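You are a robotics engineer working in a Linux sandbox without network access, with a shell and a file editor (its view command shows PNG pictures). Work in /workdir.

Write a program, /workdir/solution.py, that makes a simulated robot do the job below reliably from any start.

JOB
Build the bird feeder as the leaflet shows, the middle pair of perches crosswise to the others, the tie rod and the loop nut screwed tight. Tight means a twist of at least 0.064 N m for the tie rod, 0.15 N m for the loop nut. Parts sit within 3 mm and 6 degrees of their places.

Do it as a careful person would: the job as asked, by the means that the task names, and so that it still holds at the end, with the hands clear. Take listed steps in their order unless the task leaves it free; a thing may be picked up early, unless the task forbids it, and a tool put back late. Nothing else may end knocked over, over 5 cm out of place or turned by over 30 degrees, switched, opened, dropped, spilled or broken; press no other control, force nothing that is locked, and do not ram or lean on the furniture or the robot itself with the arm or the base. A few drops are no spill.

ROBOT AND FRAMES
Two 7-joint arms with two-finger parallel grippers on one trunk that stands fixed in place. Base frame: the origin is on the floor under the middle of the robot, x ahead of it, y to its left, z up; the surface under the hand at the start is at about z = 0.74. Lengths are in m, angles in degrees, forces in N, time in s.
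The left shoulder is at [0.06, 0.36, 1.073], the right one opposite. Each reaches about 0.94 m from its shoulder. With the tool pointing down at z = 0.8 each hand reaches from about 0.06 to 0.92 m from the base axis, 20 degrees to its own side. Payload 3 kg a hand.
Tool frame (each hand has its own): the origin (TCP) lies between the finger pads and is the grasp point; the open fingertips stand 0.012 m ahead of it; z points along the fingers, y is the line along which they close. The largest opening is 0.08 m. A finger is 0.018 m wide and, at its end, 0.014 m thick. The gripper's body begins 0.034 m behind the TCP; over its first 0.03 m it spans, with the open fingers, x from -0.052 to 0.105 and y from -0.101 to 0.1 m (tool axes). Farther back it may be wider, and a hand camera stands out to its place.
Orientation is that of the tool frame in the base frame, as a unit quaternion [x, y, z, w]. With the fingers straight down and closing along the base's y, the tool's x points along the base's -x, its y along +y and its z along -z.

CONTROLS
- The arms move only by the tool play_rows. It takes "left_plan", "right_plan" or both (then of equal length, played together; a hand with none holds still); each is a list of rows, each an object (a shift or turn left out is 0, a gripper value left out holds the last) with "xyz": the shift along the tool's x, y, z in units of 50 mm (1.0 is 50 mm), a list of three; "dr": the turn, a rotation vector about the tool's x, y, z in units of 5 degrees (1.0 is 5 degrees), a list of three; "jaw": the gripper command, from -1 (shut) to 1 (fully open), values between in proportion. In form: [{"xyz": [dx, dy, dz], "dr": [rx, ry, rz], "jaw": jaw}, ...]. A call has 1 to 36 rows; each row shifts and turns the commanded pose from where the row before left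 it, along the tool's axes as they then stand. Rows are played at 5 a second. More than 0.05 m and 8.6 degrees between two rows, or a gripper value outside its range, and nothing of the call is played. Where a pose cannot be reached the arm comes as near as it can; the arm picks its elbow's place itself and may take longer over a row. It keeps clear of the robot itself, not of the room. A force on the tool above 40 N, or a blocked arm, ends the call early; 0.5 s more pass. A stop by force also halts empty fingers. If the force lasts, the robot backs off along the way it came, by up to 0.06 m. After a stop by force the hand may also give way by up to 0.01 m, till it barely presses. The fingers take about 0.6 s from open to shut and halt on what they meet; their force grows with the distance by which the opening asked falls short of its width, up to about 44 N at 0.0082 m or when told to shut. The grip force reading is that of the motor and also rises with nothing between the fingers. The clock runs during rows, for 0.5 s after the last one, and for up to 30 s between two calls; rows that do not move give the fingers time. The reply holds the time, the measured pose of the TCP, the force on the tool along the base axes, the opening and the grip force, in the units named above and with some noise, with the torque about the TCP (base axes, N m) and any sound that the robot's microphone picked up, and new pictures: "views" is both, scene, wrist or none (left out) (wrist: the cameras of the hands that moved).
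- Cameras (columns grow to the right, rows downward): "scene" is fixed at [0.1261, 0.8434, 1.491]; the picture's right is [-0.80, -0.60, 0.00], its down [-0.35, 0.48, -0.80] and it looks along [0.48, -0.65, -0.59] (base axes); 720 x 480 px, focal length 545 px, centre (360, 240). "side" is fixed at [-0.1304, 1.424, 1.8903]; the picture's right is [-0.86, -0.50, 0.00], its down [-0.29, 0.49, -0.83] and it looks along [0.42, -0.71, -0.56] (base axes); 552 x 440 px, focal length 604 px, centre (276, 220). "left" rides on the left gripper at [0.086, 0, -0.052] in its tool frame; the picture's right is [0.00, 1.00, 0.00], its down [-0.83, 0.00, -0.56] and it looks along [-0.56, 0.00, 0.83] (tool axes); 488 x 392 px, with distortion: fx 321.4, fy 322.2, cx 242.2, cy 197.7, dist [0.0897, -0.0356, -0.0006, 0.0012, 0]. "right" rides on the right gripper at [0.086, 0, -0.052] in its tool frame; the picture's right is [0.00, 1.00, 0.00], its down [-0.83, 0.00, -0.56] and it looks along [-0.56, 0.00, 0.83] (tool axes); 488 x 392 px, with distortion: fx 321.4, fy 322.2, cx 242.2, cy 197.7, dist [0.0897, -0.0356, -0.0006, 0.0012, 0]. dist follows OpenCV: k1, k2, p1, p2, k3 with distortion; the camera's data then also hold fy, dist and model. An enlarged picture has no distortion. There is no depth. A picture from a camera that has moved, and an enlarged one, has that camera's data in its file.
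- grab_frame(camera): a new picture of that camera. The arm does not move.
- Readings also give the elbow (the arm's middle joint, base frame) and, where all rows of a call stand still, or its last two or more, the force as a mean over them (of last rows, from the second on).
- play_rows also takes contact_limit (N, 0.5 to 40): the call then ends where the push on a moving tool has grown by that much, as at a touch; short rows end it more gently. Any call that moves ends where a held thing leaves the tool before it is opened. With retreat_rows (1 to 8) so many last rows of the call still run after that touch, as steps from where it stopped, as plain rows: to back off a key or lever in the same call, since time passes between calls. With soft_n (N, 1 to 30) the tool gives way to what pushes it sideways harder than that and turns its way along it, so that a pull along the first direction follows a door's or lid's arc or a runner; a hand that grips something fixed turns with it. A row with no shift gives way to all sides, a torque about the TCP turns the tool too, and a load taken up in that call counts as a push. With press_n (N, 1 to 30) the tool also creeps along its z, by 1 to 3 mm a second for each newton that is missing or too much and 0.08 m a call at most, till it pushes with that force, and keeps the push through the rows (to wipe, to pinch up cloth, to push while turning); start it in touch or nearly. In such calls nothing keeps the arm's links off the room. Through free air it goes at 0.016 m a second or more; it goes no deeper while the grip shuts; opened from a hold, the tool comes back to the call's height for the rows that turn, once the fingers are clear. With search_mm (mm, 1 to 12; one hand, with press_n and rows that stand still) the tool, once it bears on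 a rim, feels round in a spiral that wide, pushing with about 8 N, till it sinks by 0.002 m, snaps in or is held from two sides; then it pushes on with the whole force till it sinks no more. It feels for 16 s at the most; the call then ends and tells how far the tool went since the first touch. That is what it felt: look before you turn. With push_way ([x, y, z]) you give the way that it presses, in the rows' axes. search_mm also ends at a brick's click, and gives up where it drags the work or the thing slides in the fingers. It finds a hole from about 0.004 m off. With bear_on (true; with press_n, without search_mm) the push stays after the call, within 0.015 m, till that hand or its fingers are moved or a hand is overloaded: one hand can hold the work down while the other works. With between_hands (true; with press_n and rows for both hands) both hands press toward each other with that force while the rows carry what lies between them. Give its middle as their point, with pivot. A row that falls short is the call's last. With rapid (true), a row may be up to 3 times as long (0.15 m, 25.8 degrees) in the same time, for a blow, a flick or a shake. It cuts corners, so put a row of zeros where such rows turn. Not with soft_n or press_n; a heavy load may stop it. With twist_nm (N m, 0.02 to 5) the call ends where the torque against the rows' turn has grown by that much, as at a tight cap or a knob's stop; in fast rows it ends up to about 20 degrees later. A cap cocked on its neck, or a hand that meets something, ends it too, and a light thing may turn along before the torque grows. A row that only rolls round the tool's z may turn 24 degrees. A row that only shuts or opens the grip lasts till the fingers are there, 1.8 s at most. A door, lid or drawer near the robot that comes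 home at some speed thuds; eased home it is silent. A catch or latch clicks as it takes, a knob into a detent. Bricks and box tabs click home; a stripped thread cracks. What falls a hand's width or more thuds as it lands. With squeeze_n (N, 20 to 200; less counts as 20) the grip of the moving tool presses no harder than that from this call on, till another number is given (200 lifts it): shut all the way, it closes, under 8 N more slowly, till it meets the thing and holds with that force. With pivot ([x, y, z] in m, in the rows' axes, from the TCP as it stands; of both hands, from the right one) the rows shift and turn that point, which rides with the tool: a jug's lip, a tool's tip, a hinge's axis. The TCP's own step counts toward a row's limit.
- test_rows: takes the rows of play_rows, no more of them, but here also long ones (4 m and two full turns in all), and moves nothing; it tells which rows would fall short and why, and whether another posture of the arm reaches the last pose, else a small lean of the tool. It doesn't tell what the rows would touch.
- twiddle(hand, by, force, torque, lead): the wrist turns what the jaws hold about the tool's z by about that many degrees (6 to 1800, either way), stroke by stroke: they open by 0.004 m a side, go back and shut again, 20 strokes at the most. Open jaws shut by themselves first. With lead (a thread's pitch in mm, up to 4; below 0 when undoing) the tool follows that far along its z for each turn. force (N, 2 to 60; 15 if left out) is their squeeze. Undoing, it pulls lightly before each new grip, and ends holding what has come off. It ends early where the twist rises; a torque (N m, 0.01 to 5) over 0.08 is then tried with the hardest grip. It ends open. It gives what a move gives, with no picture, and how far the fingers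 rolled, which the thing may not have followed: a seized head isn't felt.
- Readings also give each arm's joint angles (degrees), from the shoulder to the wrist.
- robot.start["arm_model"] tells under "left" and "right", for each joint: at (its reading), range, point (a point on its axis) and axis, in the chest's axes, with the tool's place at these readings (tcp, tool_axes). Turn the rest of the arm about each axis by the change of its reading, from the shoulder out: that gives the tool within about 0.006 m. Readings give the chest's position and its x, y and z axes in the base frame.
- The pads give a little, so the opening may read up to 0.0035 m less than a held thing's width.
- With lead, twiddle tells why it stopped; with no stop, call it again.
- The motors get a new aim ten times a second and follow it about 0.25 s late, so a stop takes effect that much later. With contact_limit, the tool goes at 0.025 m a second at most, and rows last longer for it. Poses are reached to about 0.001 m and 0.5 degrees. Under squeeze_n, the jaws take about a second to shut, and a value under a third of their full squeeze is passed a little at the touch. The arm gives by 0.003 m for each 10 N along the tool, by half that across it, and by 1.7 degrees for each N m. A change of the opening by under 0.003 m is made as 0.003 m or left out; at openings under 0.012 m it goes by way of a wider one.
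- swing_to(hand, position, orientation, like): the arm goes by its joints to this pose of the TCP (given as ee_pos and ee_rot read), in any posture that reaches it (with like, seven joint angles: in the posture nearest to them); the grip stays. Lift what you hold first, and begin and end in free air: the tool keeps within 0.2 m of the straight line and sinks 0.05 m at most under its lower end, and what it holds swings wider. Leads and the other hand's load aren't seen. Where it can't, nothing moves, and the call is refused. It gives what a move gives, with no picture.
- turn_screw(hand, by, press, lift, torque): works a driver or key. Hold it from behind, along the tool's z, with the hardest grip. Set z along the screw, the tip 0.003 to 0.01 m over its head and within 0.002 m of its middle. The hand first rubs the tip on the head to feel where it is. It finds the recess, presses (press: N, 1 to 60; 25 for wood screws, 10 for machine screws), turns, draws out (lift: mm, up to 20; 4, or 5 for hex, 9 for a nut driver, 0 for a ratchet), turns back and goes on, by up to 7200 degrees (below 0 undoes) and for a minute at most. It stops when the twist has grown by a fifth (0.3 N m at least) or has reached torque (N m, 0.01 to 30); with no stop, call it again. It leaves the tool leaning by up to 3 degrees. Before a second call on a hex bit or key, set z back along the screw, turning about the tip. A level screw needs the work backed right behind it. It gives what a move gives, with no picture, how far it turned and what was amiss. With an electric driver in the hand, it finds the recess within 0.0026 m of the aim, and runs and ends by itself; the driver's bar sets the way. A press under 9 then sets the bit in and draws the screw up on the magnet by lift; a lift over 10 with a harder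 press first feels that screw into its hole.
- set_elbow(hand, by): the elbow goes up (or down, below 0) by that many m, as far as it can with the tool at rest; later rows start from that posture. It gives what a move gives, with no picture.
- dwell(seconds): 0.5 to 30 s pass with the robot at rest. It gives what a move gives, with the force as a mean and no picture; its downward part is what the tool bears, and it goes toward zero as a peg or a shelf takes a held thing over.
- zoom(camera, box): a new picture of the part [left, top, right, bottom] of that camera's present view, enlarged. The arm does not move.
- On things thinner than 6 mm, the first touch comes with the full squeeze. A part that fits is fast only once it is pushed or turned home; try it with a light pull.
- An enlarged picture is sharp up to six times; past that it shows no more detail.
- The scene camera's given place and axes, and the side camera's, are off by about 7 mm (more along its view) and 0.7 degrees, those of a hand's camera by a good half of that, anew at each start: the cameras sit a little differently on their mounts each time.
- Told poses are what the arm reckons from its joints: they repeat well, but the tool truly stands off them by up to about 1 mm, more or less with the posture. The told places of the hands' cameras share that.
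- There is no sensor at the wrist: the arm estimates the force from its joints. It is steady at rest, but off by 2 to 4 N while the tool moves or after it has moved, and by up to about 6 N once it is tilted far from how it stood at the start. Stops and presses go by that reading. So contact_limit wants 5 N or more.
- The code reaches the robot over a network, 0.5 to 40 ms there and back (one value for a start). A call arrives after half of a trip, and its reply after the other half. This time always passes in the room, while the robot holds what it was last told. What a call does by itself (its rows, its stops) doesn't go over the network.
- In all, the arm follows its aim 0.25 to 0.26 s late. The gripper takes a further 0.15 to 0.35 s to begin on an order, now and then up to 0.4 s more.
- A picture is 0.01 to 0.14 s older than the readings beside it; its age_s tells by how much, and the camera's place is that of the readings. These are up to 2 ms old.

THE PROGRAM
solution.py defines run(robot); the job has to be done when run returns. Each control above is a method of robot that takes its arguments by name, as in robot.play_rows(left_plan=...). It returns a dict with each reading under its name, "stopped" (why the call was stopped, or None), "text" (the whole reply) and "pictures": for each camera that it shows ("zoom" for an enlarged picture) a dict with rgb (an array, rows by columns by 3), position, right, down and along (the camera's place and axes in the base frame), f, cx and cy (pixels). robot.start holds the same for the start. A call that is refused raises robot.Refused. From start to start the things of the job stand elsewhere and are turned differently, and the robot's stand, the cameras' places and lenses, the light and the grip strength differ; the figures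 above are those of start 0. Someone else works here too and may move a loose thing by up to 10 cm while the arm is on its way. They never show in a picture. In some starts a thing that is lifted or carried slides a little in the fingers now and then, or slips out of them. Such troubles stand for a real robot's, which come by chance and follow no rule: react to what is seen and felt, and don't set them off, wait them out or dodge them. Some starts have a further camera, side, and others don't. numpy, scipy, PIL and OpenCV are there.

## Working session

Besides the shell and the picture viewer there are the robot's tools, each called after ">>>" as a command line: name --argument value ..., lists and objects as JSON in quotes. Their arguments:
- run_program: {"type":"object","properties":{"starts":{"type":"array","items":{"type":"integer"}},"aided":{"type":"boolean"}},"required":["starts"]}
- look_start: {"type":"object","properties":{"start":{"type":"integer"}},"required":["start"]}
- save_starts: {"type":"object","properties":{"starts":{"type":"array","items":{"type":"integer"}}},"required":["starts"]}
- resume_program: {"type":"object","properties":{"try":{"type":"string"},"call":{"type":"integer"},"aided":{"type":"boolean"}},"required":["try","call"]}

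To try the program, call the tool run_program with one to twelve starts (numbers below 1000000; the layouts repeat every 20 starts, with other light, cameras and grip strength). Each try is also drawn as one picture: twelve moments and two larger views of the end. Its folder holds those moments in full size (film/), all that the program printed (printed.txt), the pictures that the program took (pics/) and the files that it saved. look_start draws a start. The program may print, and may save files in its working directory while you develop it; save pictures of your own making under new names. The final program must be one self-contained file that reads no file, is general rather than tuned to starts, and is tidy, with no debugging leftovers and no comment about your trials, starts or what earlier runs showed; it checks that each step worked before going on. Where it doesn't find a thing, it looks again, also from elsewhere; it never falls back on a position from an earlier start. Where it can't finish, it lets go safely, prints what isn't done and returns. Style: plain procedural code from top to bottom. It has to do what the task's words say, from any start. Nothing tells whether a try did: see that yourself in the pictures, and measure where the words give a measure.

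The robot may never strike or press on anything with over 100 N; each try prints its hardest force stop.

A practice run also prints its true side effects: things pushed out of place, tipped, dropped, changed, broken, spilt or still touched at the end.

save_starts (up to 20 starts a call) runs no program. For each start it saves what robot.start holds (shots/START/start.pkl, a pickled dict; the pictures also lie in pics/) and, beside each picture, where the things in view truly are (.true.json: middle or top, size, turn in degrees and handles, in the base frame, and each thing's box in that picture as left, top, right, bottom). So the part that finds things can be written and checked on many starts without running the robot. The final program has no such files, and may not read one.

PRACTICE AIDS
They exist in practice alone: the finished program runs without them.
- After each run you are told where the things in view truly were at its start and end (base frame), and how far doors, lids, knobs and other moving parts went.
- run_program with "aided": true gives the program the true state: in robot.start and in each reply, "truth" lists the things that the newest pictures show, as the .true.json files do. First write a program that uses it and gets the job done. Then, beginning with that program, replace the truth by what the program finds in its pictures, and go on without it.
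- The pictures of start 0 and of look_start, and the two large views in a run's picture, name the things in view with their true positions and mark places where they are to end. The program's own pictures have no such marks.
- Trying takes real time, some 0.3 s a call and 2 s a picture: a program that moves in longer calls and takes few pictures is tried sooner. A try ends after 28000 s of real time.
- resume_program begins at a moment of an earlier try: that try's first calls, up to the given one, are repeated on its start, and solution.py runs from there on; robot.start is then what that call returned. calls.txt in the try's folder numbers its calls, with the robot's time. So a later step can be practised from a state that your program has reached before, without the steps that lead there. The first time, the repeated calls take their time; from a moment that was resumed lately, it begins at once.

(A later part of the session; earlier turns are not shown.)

```bash
cd /workdir && cat src/70_handle.py
```

```text
# ---------------------------------------------------------------- taking parts, putting them down, handing them over

MIDDLE = np.array([0.45, 0.0, TABLE])       # of the part of the table that both hands reach
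MEETING_SPOTS = [(x, y, TABLE + z) for x, z in ((0.42, 0.17), (0.58, 0.17), (0.4, 0.32), (0.56, 0.42))
                 for y in (-0.2, 0.0, 0.2)]


def approach(place, grip):
    """The tool's poses on the way to a grip, from where it takes a last look."""
    end = place @ grip["pose"]
    return [shift(z=0.055) @ end @ shift(z=-0.03), shift(z=0.04) @ end, shift(z=0.02) @ end, end]


def troubles_at(hand, place):
    """How often something has gone wrong with a hand's tool at about this pose."""
    apart = [difference(place, tried) for name, tried in STATE["troubles"] if name == hand]
    return sum(distance < 0.015 and angle < 20 for distance, angle in apart)


def find_ways(hand, kind, places, grips, tree, path_to=approach, margin=0.003):
    """The ways in which a hand can have a part at one of some places in one of some grips, the easiest first.

    Ways that have gone wrong twice are left out.
    """
    ways = []
    for opening in sorted({grip["opening"] for grip in grips}):
        options = [{"hand": hand, "grip": grip, "number": number, "place": place @ symmetry}
                   for grip in grips if grip["opening"] == opening
                   for number, place in enumerate(places) for symmetry in SYMMETRIES[kind]]
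        paths = [path_to(option["place"], option["grip"]) for option in options]
        for cost, k, first in workable(hand, paths, hand_boxes(opening), tree, margin):
            troubles = troubles_at(hand, paths[k][-1])
            if troubles < 2:
                ways.append({**options[k], "cost": cost + troubles, "posture": first})
    return sorted(ways, key=cost_of)


def cost_of(way):
    return way["cost"]


def best_of_each_grip(ways):
    return list({id(way["grip"]): way for way in ways[::-1]}.values())


def ways_to_take(thing, hand, grips, margin=0.002):
    return find_ways(hand, thing["kind"], [thing["pose"]], grips, surroundings(), margin=margin)


def ways_to_move(thing):
    """For each grip the easiest way in which either hand can pick a part up, if need be with barely open fingers."""
    usual = FITTING[thing["kind"]] + CARRYING[thing["kind"]]
    narrow = [{**grip, "opening": grip["width"] + 7 * MM} for grip in usual + PICKING.get(thing["kind"], [])]
    ways = []
    for grips in (usual, narrow):
        ways = ways or [way for hand in HANDS for way in ways_to_take(thing, hand, grips, 0.0005)]
    return sorted(best_of_each_grip(sorted(ways, key=cost_of)), key=cost_of)


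def present_grip(thing):
    return {**thing["grip"], "pose": inverse(thing["hold"])}


def sharpen(robot, hand, thing):
    """Measures a loose part from where the hand is about to take it; it may turn out to lie another way."""
    view = photograph(robot, hand, corners_of([thing]))
    views, seen, fits = thing.get("views", []) + [view], thing["pose"], []
    tries = [(seen, (4, 4, 1.2, 1, 1, 4), 0.0), (seen, (6, 6, 6, 7, 7, 7), 0.06)]
    tries += [(rival, (5, 5, 3, 3, 3, 7), 0.08) for rival in thing.pop("rivals", [])]
    for guess, spread, doubt in [(seen, (2, 2, 0.3, 1, 1, 0.01), 0.0)] if thing.get("standing") else tries:
        thing["pose"] = guess
        frame = guess if thing.get("standing") else shift(*middle_of(thing["kind"], guess))
        motion, share = measure(views, [thing], frame, spread, 10)
        fits.append((share - doubt, motion @ guess))
        if max(fit[0] for fit in fits) > 0.7:
            break
    share, thing["pose"] = max(fits, key=lambda fit: fit[0])
    if min(share, share_shown([view], [thing])) < SEEN:
        STATE["misleading"] += thing.get("views", [])
        raise Hitch(f"the {thing['kind']} isn't where it was seen")
    thing["views"] = views[:2]


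def measure_hold(views, thing):
    """Finds how a part sits in the fingers, which it may have slid or swung in."""
    frame, first = tool_pose(thing["hand"]), thing["first hold"]
    swing = np.degrees(0.003 / SHAPES[thing["kind"]]["radius"])
    close, wide = (1.5, 0.5, 1.5, 0.5, min(swing, 3), 0.7), (5, 1, 5, 2, min(4 * swing, 10), 3)
    tries = [(0, close, 4, 0.0, 0.6), (0, wide, 14, 0.05, 0.5)]
    tries += [(angle, wide, 10, 0.12, 0.6) for angle in (12, -12, 24, -24, 40, -40)]
    fits = []
    for angle, spread, search, doubt, enough in tries:
        thing["pose"] = frame @ shift(z=0.005) @ turn("y", angle) @ shift(z=-0.005) @ first
        motion, share = measure(views, [thing], frame, spread, search)
        fits.append((share - doubt, inverse(frame) @ motion @ thing["pose"], doubt))
        if max(fit[0] for fit in fits) > enough and (doubt or difference(motion @ frame, frame)[0] < 0.003):
            break
    share, hold, doubt = max(fits, key=lambda fit: fit[0])
    if share >= SEEN:
        thing.update({"hold": hold, "first hold": hold if doubt else first})
    thing["pose"] = frame @ thing["hold"]
    if share < SEEN:
        raise Hitch(f"the {thing['kind']} doesn't sit in the fingers as it should")


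def look_at_hold(robot, thing):
    """Measures how a part sits in the fingers; tells whether the hand's camera could make that out."""
    try:
        measure_hold([photograph(robot, thing["hand"], corners_of([thing]))], thing)
    except Hitch as hitch:
        print("Going by the last look:", hitch)
        return False
    return True


def grasp(robot, hand, thing, grip):
    shut(robot, hand, 36)
    if not -0.005 < gap(hand) - grip["width"] < 0.003 or gap(hand) < 0.0015:
        set_opening(robot, hand, grip["opening"])
        raise Hitch(f"the fingers have missed the {thing['kind']}")
    thing.update(hand=hand, grip=grip, width=gap(hand), standing=False, views=[])
    thing["hold"] = thing["first hold"] = inverse(grip["pose"])
    note(STATE["now"])


def way_out(robot, hand):
    """Takes a hand back, turned as it is, along the way by which it came in among the things."""
    while STATE.get(("way out", hand)):
        glide(robot, hand, pose(STATE["way out", hand].pop(0)[:3, 3], tool_pose(hand)[:3, :3]), 0.008)


def reach_for(robot, thing, way):
    """Brings the open fingers round a part; gives False if a last look calls for another way."""
    hand, grip = way["hand"], way["grip"]
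    thing["pose"] = way["place"]
    STATE["troubles"].append((hand, way["place"] @ grip["pose"]))
    set_opening(robot, hand, grip["opening"])
    travel(robot, hand, way["posture"])
    sharpen(robot, hand, thing)
    path = approach(thing["pose"], grip)
    distance, angle = difference(path[0], tool_pose(hand))
    room = hand_room(np.array(path), hand_boxes(grip["opening"]), surroundings()).min()
    if distance > 0.02 or angle > 12 or room < 0.0003:
        return False
    STATE["way out", hand] = [path[1], path[0]]
    if not (glide(robot, hand, path[1], 0.012) and feel_to(robot, hand, path[-1])):
        raise Hitch(f"the hand can't get to the {thing['kind']}")
    settle(robot, hand, path[-1], 0.0007)
    return True


def take(robot, thing, way):
    """Picks a part up, and off the tie rod if it is on that; gives False if a last look calls for another way."""
    if not reach_for(robot, thing, way):
        return False
    hand = way["hand"]
    grasp(robot, hand, thing, way["grip"])
    STATE["troubles"].pop()
    rise = TABLE + ROD_TOP + 0.025 - thing["pose"][2, 3] if thing.pop("on rod", False) else 0.08
    STATE["way out", hand] = [shift(z=rise) @ tool_pose(hand)]
    way_out(robot, hand)
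    return True


def look_again(robot, thing):
    """Measures a loose part from a second side as well, which tells how high it lies and how it leans."""
    middle = middle_of(thing["kind"], thing["pose"])
    sharpen(robot, look_at(robot, free_hands(middle), middle, (0.2, 0.27), (-10, 5), away_from=thing["views"]), thing)


def ways_to_nudge(thing):
    """Ways in which a hand's shut fingers can come down beside a part and push it to a freer spot."""
    kind, tree, cloud = thing["kind"], surroundings(thing), cloud_of([thing])[1:]
    foot, back = shift(*middle_of(kind, thing["pose"])[:2], cloud[:, 2].min() + 0.014), SHAPES[kind]["radius"] + 0.024
    stops = [(-back, 0.09), (-back, 0.0), (0.035 - back, 0.0), (0.07 - back, 0.0), (0.07 - back, 0.09)]
    paths, rooms = [], []
    for way in quarters(24):
        room = [min(tree.query(cloud + length * way[:3, 0])[0].min(), FAR) for length in (0, 0.02, 0.05)]
        end = apply(foot @ way, (0.05, 0, 0))
        if min(room[1:]) >= min(room[0] - 0.0015, 0.002) and end[0] > 0.25 and np.linalg.norm(end - MIDDLE) < 0.6:
            paths += [[foot @ way @ shift(along, aside, up) @ tool(yaw, tilt) for along, up in stops]
                      for aside in (0, 0.008, -0.008) for yaw in range(0, 360, 90) for tilt in (0, 20, -20)]
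            rooms += room[-1:] * (len(paths) - len(rooms))
    return [{"hand": hand, "posture": first, "path": paths[k], "cost": cost - 2 * rooms[k] / FAR}
            for hand in HANDS for cost, k, first in workable(hand, paths, hand_boxes(0.0), tree, 0.0005)]


def nudge(robot, thing):
    """Pushes a part that lies too cramped for any grip along the table; tells whether there was a way to do that."""
    ways = ways_to_nudge(thing)
    if not ways:
        return False
    way = travel_to_first(robot, sorted(ways, key=cost_of))
    hand, path = way["hand"], way["path"]
    shut(robot, hand, 20)
    if feel_to(robot, hand, path[1]):
        feel_to(robot, hand, path[3], limit=7.0)
    STATE["way out", hand] = [shift(z=0.09) @ tool_pose(hand)]
    way_out(robot, hand)
    thing.update(pose=shift(*0.6 * (path[3] - path[1])[:3, 3]) @ thing["pose"], views=[])
    return True


def free_places(thing, near, rest):
    """Poses in which a part could lie in some way on open spots of the table, near a point."""
    kind = thing["kind"]
    grid = np.stack(np.meshgrid(np.arange(0.28, 0.8, 0.02), np.arange(-0.6, 0.6, 0.02)), -1).reshape(-1, 2)
    room = cKDTree(surroundings(thing).data[:, :2]).query(grid)[0] - SHAPES[kind]["radius"]
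    merit = np.minimum(room, 0.08) - 0.25 * np.linalg.norm(grid - near[:2], axis=1)
    beyond = [STATE["area"].find_simplex(grid + 0.015 * way[:2, 0]) < 0 for way in quarters(4)]
    merit[(room < 0.008) | np.any(beyond, 0)] = -np.inf
    places = []
    while np.isfinite(merit.max()) and len(places) < 48:
        spot = grid[merit.argmax()]
        merit[np.linalg.norm(grid - spot, axis=1) < 0.07] = -np.inf
        places += [shift(*spot) @ turned @ shift(*-middle_of(kind, rest)[:2]) @ rest for turned in quarters(8)]
    return places


def put_down(robot, hand, places=()):
    """Lays the held part on the table: at one of some places if it can, else anywhere, best the right way up."""
    thing = held_by(hand)
    kind, near = thing["kind"], (tool_pose(hand)[:3, 3] + MIDDLE) / 2
    look_at_hold(robot, thing)
    as_held = rests(kind, *(pose(rotation=(tool(0, tilt) @ thing["hold"])[:3, :3]) for tilt in (0, -25)))
    ways = find_ways(hand, kind, places, [present_grip(thing)], surroundings(), margin=0.001)
    for rest in RESTS[kind] + [shift(z=height) @ rest for height in (0.002, 0.015) for rest in as_held]:
        ways = ways or find_ways(hand, kind, free_places(thing, near, rest), [present_grip(thing)], surroundings(),
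                                 margin=0.001)
    if not ways:
        raise Hitch(f"there is no way to put the {kind} down")
    way = travel_to_first(robot, ways)
    path = approach(way["place"], way["grip"])
    STATE["way out", hand] = [path[1], path[0]]
    glide(robot, hand, path[2], 0.01)
    feel_to(robot, hand, shift(z=0.001) @ path[-1], 0.003)
    release(robot, hand)
    thing["score"] = 0.5
    way_out(robot, hand)


def plan_relay(thing, takes, fitters):
    """A way to take a part, and places to lay it on from which a hand can take it to build it in."""
    kind, tree = thing["kind"], surroundings(thing, extra=cloud_of(site()))
    places = free_places(thing, MIDDLE, RESTS[kind][0])
    goals = sorted((way for hand, grips in fitters.items() for way in find_ways(hand, kind, places, grips, tree)),
                   key=cost_of)[:10]
    plans = []
    for first in takes[:14]:
        puts = find_ways(first["hand"], kind, [goal["place"] for goal in goals], [first["grip"]], tree)
        if puts:
            plans.append((first["cost"] + puts[0]["cost"], first, [goals[put["number"]]["place"] for put in puts[:3]]))
    return min(plans, key=lambda plan: plan[0])[1:] if plans else None


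def backed(place):
    """The tool's poses on its way straight in to a pose."""
    return [place @ shift(z=-back) for back in (0.06, 0.03, 0.0)]


def meeting_poses(kind, giver, given, taken):
    """A part's poses, round the origin, in which two tools hold it from their own sides; the tie rod hangs upright."""
    middle = (given[:3, 3] + taken[:3, 3]) / 2
    if kind == "rod":
        return [quarter @ shift(*-middle) for quarter in quarters(8)]
    apart = unit(taken[:3, 2] - given[:3, 2]) * (1 if giver == "left" else -1)
    both = unit(-given[:3, 2] - taken[:3, 2] + 0.02 * np.cross(apart, (0.3, 0.5, 0.8)))
    frame = pose(middle, np.column_stack([np.cross(apart, both), apart, both]))
    return [turn("y", roll) @ inverse(frame) for roll in (0, -45, -90)]


def plan_meeting(kind, giver, given, grips):
    """Where two hands can meet so that the other one gets a part in one of some grips: a cost and their ways."""
    taker, tree = other(giver), surroundings()
    crowd = cKDTree(np.concatenate([apply(given["pose"], box_points(hand_boxes(opening)))
                                    for opening in (given["width"], given["opening"])] + [SHAPES[kind]["cloud"]]))
    pairs = [(grip, symmetry) for grip in grips for symmetry in SYMMETRIES[kind][::1 + len(SYMMETRIES[kind]) // 9]]
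    rooms = [hand_room(np.array(backed(symmetry @ grip["pose"])), hand_boxes(grip["opening"]), crowd, -1.0).min()
             for grip, symmetry in pairs]
    options = []
    for k in np.argsort(rooms)[::-1][:4]:
        grip, symmetry = pairs[k]
        options += [(grip, symmetry, shift(*spot) @ place, 0.004 / rooms[k] + 3 * (spot[2] - TABLE))
                    for place in meeting_poses(kind, giver, given["pose"], symmetry @ grip["pose"])
                    for spot in MEETING_SPOTS if rooms[k] > 0.003]
    if not options:
        return None
    boxes = hand_boxes(given["opening"])
    gives = workable(giver, [backed(place @ given["pose"])[::-1] for _, _, place, _ in options],
                     boxes + [part_box(kind, inverse(given["pose"]))], tree, 0.02)
    plans = []
    for cost, number, first in gives[:12]:
        grip, symmetry, place, extra = options[number]
        ways = workable(taker, [backed(place @ symmetry @ grip["pose"])], hand_boxes(grip["opening"]), tree, 0.02)
        if ways and arm_room(taker, ways[0][2][None], cKDTree(arm_cloud(giver, first, given["opening"])))[0] > 0.015:
            plans.append({"cost": cost + ways[0][0] + extra, "postures": (first, ways[0][2]), "grip": grip,
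                          "symmetry": symmetry})
    return min(plans, key=cost_of, default=None)


def plan_handover(thing, takes, fitters):
    """A way to take a part from which the other hand can take it over to build it in."""
    plans = []
    for first in takes:
        meeting = plan_meeting(thing["kind"], first["hand"], first["grip"], fitters.get(other(first["hand"]), []))
        if meeting:
            plans.append((first["cost"] + meeting["cost"], first))
        if len(plans) == 4:
            break
    return min(plans, key=lambda plan: plan[0])[1] if plans else None


def hand_over(robot, giver, grips):
    thing, taker = held_by(giver), other(giver)
    measure_hold([photograph(robot, giver, corners_of([thing]))], thing)
    meeting = plan_meeting(thing["kind"], giver, present_grip(thing), grips)
    if meeting is None:
        raise Hitch(f"the hands can't meet to pass the {thing['kind']}")
    grip, given = meeting["grip"], thing["grip"]
    set_opening(robot, taker, grip["opening"])
    travel(robot, giver, meeting["postures"][0])
    swing_there(robot, taker, meeting["postures"][1])
    views = [photograph(robot, hand, corners_of([thing])) for hand in (giver, taker)]
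    measure_hold(views[:1], thing)
    middle = shift(*middle_of(thing["kind"], thing["pose"]))
    motion, share = measure(views[1:], [thing], middle, (2, 2, 2, 1.5, 1.5, 1.5), 6)
    if share < SEEN:
        raise Hitch(f"the {taker} hand doesn't see the {thing['kind']} that it is to take")
    path = backed(motion @ thing["pose"] @ meeting["symmetry"] @ grip["pose"])
    STATE["way out", taker] = path[:1]
    if not (glide(robot, taker, path[1], 0.01) and feel_to(robot, taker, path[2])):
        raise Hitch(f"the {taker} hand can't get to the {thing['kind']}")
    settle(robot, taker, path[2], 0.0005)
    grasp(robot, taker, thing, grip)
    STATE["way out", taker], STATE["way out", giver] = [], backed(tool_pose(giver))[:1]
    set_opening(robot, giver, given["opening"])
    way_out(robot, giver)
    park(robot, giver)


def righting_grips(kind):
    """The grips in which a part can be laid down the right way up."""
    grips = [grip for grip in FITTING[kind] + CARRYING[kind] if (RESTS[kind][0] @ grip["pose"])[2, 2] < -0.45]
    return [grip for grip in grips if hand_room((RESTS[kind][0] @ grip["pose"])[None], hand_boxes(grip["opening"]),
                                                cKDTree(cloud_of([])))[0] > 0.002]


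def rearrange(robot, thing, takes, fitters):
    """Takes a part that can't be taken as it is to be fitted; hands it to a hand that fits it, or lays it better."""
    kind = thing["kind"]
    first, places = plan_relay(thing, takes, fitters) or (None, ())
    takers = None
    for grips in (fitters, dict.fromkeys(HANDS, righting_grips(kind))):
        if first is None and (first := plan_handover(thing, takes, grips)):
            takers = grips
    if take(robot, thing, first or takes[0]):
        if takers:
            hand_over(robot, first["hand"], takers[other(first["hand"])])
        if takers is not fitters:
            put_down(robot, thing["hand"], places)
```

```bash
cd /workdir && sed -n 305,352p src/80_build.py; cat src/60_look.py
```

```text
    move_things(built_things(), upright(motion @ support["pose"]) @ inverse(support["pose"]))
    if watcher:
        views.append(view_on(robot, watcher, support, corners))
    measure_hold(views + ([photograph(robot, thing["hand"])] if thing["kind"] == "rod" else []), thing)
    return seat_of(step, seat)


def thread_on(robot, thing, place):
    """Lowers a held part over the tie rod's top; the cone and the roof fit closely there."""
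    kind, top = thing["kind"], place.copy()
    top[:2, 3] = sight_rod_top(robot, thing)[:2]
    top[2, 3] = TABLE + ROD_TOP - 5 * MM * (kind == "roof")
    line_up(robot, thing, top, 0.018)
    STATE["way out", thing["hand"]] = [shift(z=0.01) @ tool_pose(thing["hand"])]
    if kind in ("cone", "roof"):
        for offset in [np.eye(4)] + [quarter @ shift(0.8 * MM) @ inverse(quarter) for quarter in quarters(4)]:
            if descend(robot, thing, offset @ top, (12, 7, 3, 0, -4, -9, -12, -14, -17, -22)):
                break
            line_up(robot, thing, top, 0.018)
        else:
            raise Hitch(f"the {kind} doesn't go over the tie rod")
    return top


def check_way_down(thing, place):
    """Raises a hitch if the hand's body or the arm would touch something, with a part held as it is now."""
    hand, tree = thing["hand"], surroundings()
    tools = np.array([shift(z=height) @ place @ inverse(thing["hold"])
                      for height in np.linspace(thing["pose"][2, 3] - place[2, 3], 0, 6)])
    postures, reached = solve(hand, tools, [posture(hand)] * len(tools))
    body = [(frame, half - MM) for frame, half in hand_boxes(gap(hand))[6:]]
    if not reached.all() or arm_room(hand, postures, tree).min() < 0.002 or hand_room(tools, body, tree).min() <= 0:
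        raise Hitch(f"the {thing['kind']} has moved in the fingers, and leaves the arm no room")


def set_down(robot, thing, step, way, watcher):
    """Lines a held part up with what it goes on, lowers it into its seat and lets go."""
    hand, kind = thing["hand"], thing["kind"]
    place, entry = seat_of(step, way["seat"]), ENTRIES[kind] / MM
    hover = place @ shift(5 * MM * (kind == "perch"))
    check_way_down(thing, place)
    if not feel_to(robot, hand, shift(z=(entry + 14) * MM) @ hover @ inverse(thing["hold"]), 0.01, 12.0):
        raise Hitch(f"the {kind} has met something on its way down")
    for _ in range(3 * (kind not in ("cone", "roof"))):
        place = sight_seat(robot, thing, step, way["seat"], watcher)
        distance, angle = difference(shift(z=(entry + 12) * MM) @ place, thing["pose"])
        check_way_down(thing, place)
        line_up(robot, thing, place, (entry + 11) * MM)
# ---------------------------------------------------------------- looking with the hand cameras

SEEN = 0.33         # the share of a thing's edges that a picture has to show
CLEARLY = 0.48      # the same for a built part that another one is lined up by


def hand_screens(hand, place, count=None):
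    """The triangles of the first of a hand's boxes, a little enlarged, with the tool at a pose."""
    boxes = [(frame, half + (2 * MM, 0, 3 * MM)) for frame, half in hand_boxes(gap(hand))[:count]]
    return apply(place, box_triangles(boxes))


def view_from(hand, place):
    """What a hand's camera takes in with the tool at a pose, without a picture."""
    focal, centre, size = STATE["lens", hand]
    screens = np.concatenate([hand_screens(hand, place, 6), hand_screens(other(hand), tool_pose(other(hand)))])
    return {"pose": place @ CAMERA @ STATE["mount", hand], "f": focal, "centre": centre, "size": size, "hand": hand,
            "screens": screens}


def photograph(robot, hand, points=None):
    """A view without distortion from a hand's camera: of all that it sees, or enlarged round some points."""
    view = view_from(hand, tool_pose(hand))
    size = view["size"]
    middle, half = size / 2, size / 2
    if points is not None:
        pixels = project(view, points)[0]
        low, high = np.clip(pixels.min(0), 0, size), np.clip(pixels.max(0), 0, size)
        half = size / 2 * np.clip(np.max((high - low + 24) / size) * 1.15, 0.22, 1.0)
        middle = np.clip((low + high) / 2, half, size - half)
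    picture = robot.zoom(camera=hand, box=np.r_[middle - half, middle + half].tolist())["pictures"]["zoom"]
    axes = Rotation.from_matrix(np.array([picture["right"], picture["down"], picture["along"]]).T).as_matrix()
    told = pose(picture["position"], axes)
    view.update(rgb=picture["rgb"], f=picture["f"], centre=np.array([picture["cx"], picture["cy"]]) - 0.5,
                size=np.array(picture["rgb"].shape[1::-1]), told=told, pose=told @ STATE["mount", hand])
    return view


def corners_of(things):
    return np.concatenate([apply(thing["pose"], SHAPES[thing["kind"]]["corners"]) for thing in things])


def joined(things, frame):
    """The shapes of some things as one, in a frame."""
    parts = [(SHAPES[thing["kind"]], inverse(frame) @ thing["pose"]) for thing in things]
    return {"triangles": np.concatenate([apply(place, shape["triangles"]) for shape, place in parts]),
            "ends": np.concatenate([apply(place, shape["ends"]) for shape, place in parts]),
            "normals": np.concatenate([shape["normals"] @ place[:3, :3].T for shape, place in parts]),
            "crease": np.concatenate([shape["crease"] for shape, _ in parts])}


def measure(views, things, frame, spread, search):
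    """The motion that takes some things, as one, to where the views show them, and the share of edges found.

    spread: how far (mm, degrees) they may be off along and about the frame's axes. search: in mm.
    """
    others = triangles_of(t for t in STATE["things"] if not any(t is thing for thing in things))
    place, share = fit_edges(views, joined(things, frame), frame, np.multiply(spread, [MM] * 3 + [1] * 3), search * MM,
                             frame[:3, :3], others)
    return place @ inverse(frame), share


def share_shown(views, things):
    """The share of some things' edges that the views show just where the things are thought to be."""
    return measure(views, things, things[0]["pose"], [0.01] * 6, 0)[1]


def move_things(things, motion):
    for thing in things:
        place = motion @ thing["pose"]
        thing["pose"] = pose(place[:3, 3], Rotation.from_matrix(place[:3, :3]).as_matrix())


def free_hands(point):
    """The empty hands, the one nearer to a point first."""
    return [hand for hand in (HANDS if point[1] > 0 else HANDS[::-1]) if not held_by(hand)]


def facing(point, distance, tilt, yaw):
    """A pose of the tool in which its camera faces a point."""
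    return shift(*point) @ tool(yaw, tilt) @ shift(*-(CAMERA @ (0, 0, distance, 1))[:3])


def look_at(robot, hands, point, distances, tilts, yaws=range(0, 360, 30), away_from=()):
    """Brings a camera to face a point with nothing high in between, unlike some earlier views; gives its hand."""
    tools = [facing(point, distance, tilt, yaw) for distance in distances for tilt in tilts for yaw in yaws]
    tree = surroundings()
    choices = []
    for hand in hands:
        for cost, number, goal in workable(hand, [[place] for place in tools], hand_boxes(gap(hand)), tree, 0.02):
            eye = (tools[number] @ CAMERA)[:3, 3]
            sight = np.linspace(point + 0.07 * unit(eye - point), eye, 20)
            cost += 2 * (tree.query(sight)[0].min() < 0.02)
            cost += sum(4 * (unit(eye - point) @ unit(view["pose"][:3, 3] - point) > 0.88) for view in away_from)
            choices.append({"hand": hand, "posture": goal,
                            "cost": 0.5 * cost + 2 * detour(hand, goal) + 0.6 * hands.index(hand)})
    return travel_to_first(robot, sorted(choices, key=cost_of))["hand"]


def watching_postures(thing, place):
    """Postures from which the free hand's camera sees a held part over its place from the side, the best first."""
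    holder, hand = thing["hand"], other(thing["hand"])
    options = [(distance, tilt, side * angle, roll) for distance in (0.26, 0.36, 0.48) for tilt in (16, 27, 38)
               for side in (1, -1) for angle in range(45, 136, 15) for roll in (0, 60, -60, 180)]
    tools = [facing(place[:3, 3], distance, tilt, heading(place) + 180 + angle) @ CAMERA @ turn("z", roll)
             @ inverse(CAMERA) for distance, tilt, angle, roll in options]
    arm = arm_cloud(holder, posture(holder), gap(holder))
    tree = surroundings(extra=np.concatenate([arm + offset - 0.015 * UP for offset in 0.04 * BALL[:8]]))
    over = shift(z=0.018) @ place
    screens = np.concatenate([triangles_of(t for t in STATE["things"] if t is not thing),
                              hand_screens(holder, over @ inverse(thing["hold"]))])
    probes, links, choices = apply(over, SHAPES[thing["kind"]]["cloud"]), cKDTree(arm), []
    for cost, number, goal in workable(hand, [[each] for each in tools], hand_boxes(gap(hand)), tree, 0.02, 200):
        view, (distance, _, angle, _) = view_from(hand, tools[number]), options[number]
        shown = 1 - hidden(view, probes, screens).mean()
        if shown > 0.4 and links.query(np.linspace(place[:3, 3], view["pose"][:3, 3])[25:])[0].min() > 0.025:
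            choices.append((0.3 * cost + detour(hand, goal) + distance + abs(abs(angle) - 80) / 90 - 3 * shown, goal))
    return [goal for _, goal in sorted(choices, key=lambda choice: choice[0])]


def post_watcher(robot, thing, place):
    """Brings the free hand's camera to watch a held part go into its place; gives that hand, or None."""
    hand = other(thing["hand"])
    for goal in watching_postures(thing, place)[:3]:
        try:
            swing_there(robot, hand, goal)
            return hand
        except NoRoute as hitch:
            print("Watching from elsewhere:", hitch)
    return None


def view_on(robot, hand, support, points):
    """A view of some points, set right by where it shows a built part, if it does."""
    view = photograph(robot, hand, points)
    motion, share = measure([view], [support], support["pose"], (3, 3, 3, 0.3, 0.3, 0.5), 8)
    if share > CLEARLY:
        view["pose"] = inverse(motion) @ view["pose"]
    return view


def sweep(robot, offset=(0.0, 0.0)):
    """Wide views of the whole table."""
    views = []
    for hand in free_hands((0, 1)):
        side = 1 if hand == "left" else -1
        set_opening(robot, hand, 0.079)
        for x, y in ((0.68, 0.14), (0.68, 0.42), (0.38, 0.46), (0.38, 0.14)):
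            try:
                look_at(robot, [hand], np.array([x + offset[0], side * (y + offset[1]), TABLE]), (0.5,), (-28, -14),
                        range(0, 360, 45))
                views.append(photograph(robot, hand))
            except Hitch as hitch:
                print("A view is left out:", hitch)
    return views


def calibrate(hand, views, dish):
    """Finds how the camera sits on its mount, and where the dish is, from views of the dish; tells if they agree."""
    prior = np.diag(1 / np.r_[0.003, 0.003, 0.007, np.radians([0.3, 0.3, 0.3]),
                              0.02, 0.02, 0.0005, np.radians([0.05, 0.05, 5])])
    amounts, guess = np.zeros(12), dish["pose"]
    for size in (0.008, 0.002):
        rows, values = [prior], [-prior @ amounts]
        for view in views:
            spread = (size, size, 1.3 * size, 1, 1, 3)
            place, share = fit_edges([view], SHAPES["dish"], dish["pose"], spread, 1.7 * size)
            if share < 0.5:
                continue
            matrix = edge_equations(view, place, *edge_samples(view, SHAPES["dish"], place), 1.8)[0]
            spread = np.linalg.inv(matrix.T @ matrix + np.eye(6)) + np.diag(np.r_[[0.0004] * 3, [0.002] * 3] ** 2)
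            weights = np.linalg.cholesky(np.linalg.inv(spread)).T
            axes, lever = view["pose"][:3, :3], np.cross(np.eye(3), place[:3, 3] - view["pose"][:3, 3])
            rows.append(weights @ np.block([[-axes, lever @ axes, np.eye(3), np.zeros((3, 3))],
                                            [np.zeros((3, 3)), -axes, np.zeros((3, 3)), np.eye(3)]]))
            values.append(weights @ np.r_[place[:3, 3] - dish["pose"][:3, 3],
                                          rotation_vector(place[:3, :3] @ dish["pose"][:3, :3].T)])
        matrix, offsets = np.vstack(rows), np.concatenate(values)
        change = np.linalg.lstsq(matrix, offsets, rcond=None)[0]
        amounts = amounts + change
        STATE["mount", hand] = twist(amounts[:6])
        dish["pose"] = pose(guess[:3, 3] + amounts[6:9], twist(amounts[6:])[:3, :3] @ guess[:3, :3])
        for view in views:
            view["pose"] = view["told"] @ STATE["mount", hand]
    return len(rows) > 3 and np.abs(matrix @ change - offsets).max() < 6


def level(place):
    """The pose of a thing that stands upright on the table."""
    return shift(*place[:2, 3], TABLE) @ turn("z", heading(place))


def calibrate_on_dish(robot, hand):
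    for _ in range(3):
        dish = find(robot, "dish")[0]
        STATE["mount", hand], dish["pose"], views = np.eye(4), level(dish["pose"]), []
        for yaw, tilt, distance in ((0, -30, 0.33), (90, -5, 0.19), (180, -34, 0.2), (270, -5, 0.19), (0, 10, 0.17)):
            try:
                look_at(robot, [hand], dish["pose"][:3, 3] + 0.02 * UP, (distance, distance + 0.06), (tilt, tilt - 15),
                        (yaw - 30, yaw, yaw + 30))
                views.append(photograph(robot, hand, corners_of([dish])))
            except Hitch as hitch:
                print("A view is left out:", hitch)
        if calibrate(hand, views, dish):
            dish["pose"] = level(dish["pose"])
            return
        STATE["mount", hand] = np.eye(4)
        forget(dish)
    raise Hitch(f"the {hand} camera's views of the dish don't agree")


def search(robot, offset=(0.0, 0.0)):
    """Looks over the whole table for the loose parts, and whether the tie rod is in its stand."""
    views = sweep(robot, offset)
    for rod in [rod for rod in things_of("rod") if rod.get("standing")]:
        if measure(views, [rod], rod["pose"], (1, 1, 1, 2, 2, 0.01), 12)[1] < 0.38:
            forget(rod)
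    for view in views:
        update_things(view)


def find(robot, kind):
    """The loose things of a kind; if none is known, the table is searched, from other places each time."""
    for offset in ((0.0, 0.0), (-0.08, 0.1), (0.08, -0.1), None):
        things = [thing for thing in things_of(kind) if not thing.get("built")]
        if things:
            return things
        if offset:
            search(robot, offset)
    raise Hitch(f"no {kind} is to be seen")


def tell_ends_apart(robot, hand, rod):
    """Finds which way round the tie rod lies, by the lengths of its two threads."""
    views = [photograph(robot, hand, apply(rod["pose"], [(0, 0, z - 0.02), (0, 0, z + 0.02)])) for z in (0.01, 0.28)]
    middle, fits = shift(*SHAPES["rod"]["middle"]), []
    for guess in (rod["pose"], rod["pose"] @ middle @ turn("x", 180) @ inverse(middle)):
        rod["pose"] = guess
        motion, share = measure(views, [rod], guess @ middle, (2, 2, 4, 1, 1, 0.01), 6)
        fits.append((share, motion @ guess))
    rod["pose"], rod["rivals"] = max(fits, key=lambda fit: fit[0])[1], []


def find_bore(robot, tube):
    """Finds which way a lying tube runs: its outline is a cube's, but it is clear only along its bore."""
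    middle, bore = middle_of("tube", tube["pose"]), tube["pose"][:3, 2]
    yaws = np.degrees(np.arctan2(bore[1], bore[0])) + np.arange(0, 360, 90)
    view = photograph(robot, look_at(robot, free_hands(middle), middle, (0.22, 0.3), (26, 32), yaws))
    clouded = read_mask(view, colour_masks(view)["pale"], middle + 0.002 * BALL)[0].mean() > 0.5
    if clouded == (abs(unit(middle - view["pose"][:3, 3]) @ bore) > 0.5):
        tube["pose"] = shift(*middle) @ turn("z", 90) @ shift(*-middle) @ tube["pose"]
    tube["rivals"] = []


def look_closely(robot, thing):
    """Looks anew, from near by, at what lies where a loose thing was seen."""
    middle = middle_of(thing["kind"], thing["pose"])
    distance = 0.19 + 1.2 * SHAPES[thing["kind"]]["radius"]
    hand = look_at(robot, free_hands(middle), middle, (distance, distance + 0.05), (-20, -5),
                   away_from=STATE["misleading"][-2:])
    set_opening(robot, hand, 0.079)
    view = photograph(robot, hand)
    for near in loose_things():
        if np.linalg.norm(middle_of(near["kind"], near["pose"]) - middle) < 0.025:
            forget(near)
    update_things(view)
    nearby = [near for near in loose_things() if np.linalg.norm(middle_of(near["kind"], near["pose"]) - middle) < 0.06]
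    for near in nearby:
        near["views"] = [view]
        if near["kind"] == "rod":
            tell_ends_apart(robot, hand, near)
        if near["kind"] == "tube" and abs(near["pose"][2, 2]) < 0.5:
            find_bore(robot, near)
    if not any(near["kind"] == thing["kind"] for near in nearby):
        update_things(photograph(robot, look_at(robot, [hand], middle, (0.42, 0.48), (-25, -10), away_from=[view])))


def survey(robot):
    """Finds the leaflet, the rack and the parts, from high over them all, and calibrates the cameras."""
    views = []
    for offset in ((0.0, 0.0), (0.07, -0.08), (-0.07, 0.08)):
        views += sweep(robot, offset)
        if not things_of("leaflet"):
            find_leaflet(views)
        if not things_of("rack"):
            find_rack(views)
        if things_of("leaflet") and things_of("rack"):
            break
    for view in views:
        update_things(view)
    STATE["floor"] = TABLE + 0.055
    for hand in HANDS[::-1]:
        calibrate_on_dish(robot, hand)
    max(things_of("dish"), key=lambda dish: dish["score"])["built"] = True
    for view in views:
        view["pose"] = view["told"] @ STATE["mount", view["hand"]]
    for rack in things_of("rack"):
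        rack["pose"] = level(fit_edges(views, SHAPES["rack"], rack["pose"], (0.01, 0.01, 0.001, 0.2, 0.2, 3), 0.012)[0])
        things_of("rod")[0]["pose"] = rack["pose"] @ shift(z=0.004)
    for thing in loose_things():
        forget(thing)
    for view in views:
        update_things(view)
    STATE["floor"] = TABLE + 0.0015
    likeliest = [thing for kind, number in NUMBERS.items()
                 for thing in sorted(things_of(kind), key=lambda thing: -thing["score"])[:number]]
    STATE["area"] = Delaunay([thing["pose"][:2, 3] for thing in likeliest
                              if thing["score"] > 0.5 or thing.get("built")])


def begin(robot):
    STATE.clear()
    STATE.update(now=robot.start, things=[], shunned=[], misleading=[], troubles=[], refused=[], astray=False,
                 clearings=0, floor=TABLE + ROD_TOP + 0.02, wall=1.0)
    set_up_arms(robot.start)
    for hand, side in (("left", 1), ("right", -1)):
        picture = robot.start["pictures"][hand]
        centre, size = np.array([picture["cx"], picture["cy"]]), np.array(picture["rgb"].shape[1::-1])
        STATE["lens", hand] = picture["f"], centre, size
        STATE["mount", hand] = np.eye(4)
        STATE["home", hand] = reach_paths(hand, [[shift(0.33, 0.58 * side, 1.17) @ tool(0)]], surroundings())[0][0]
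```

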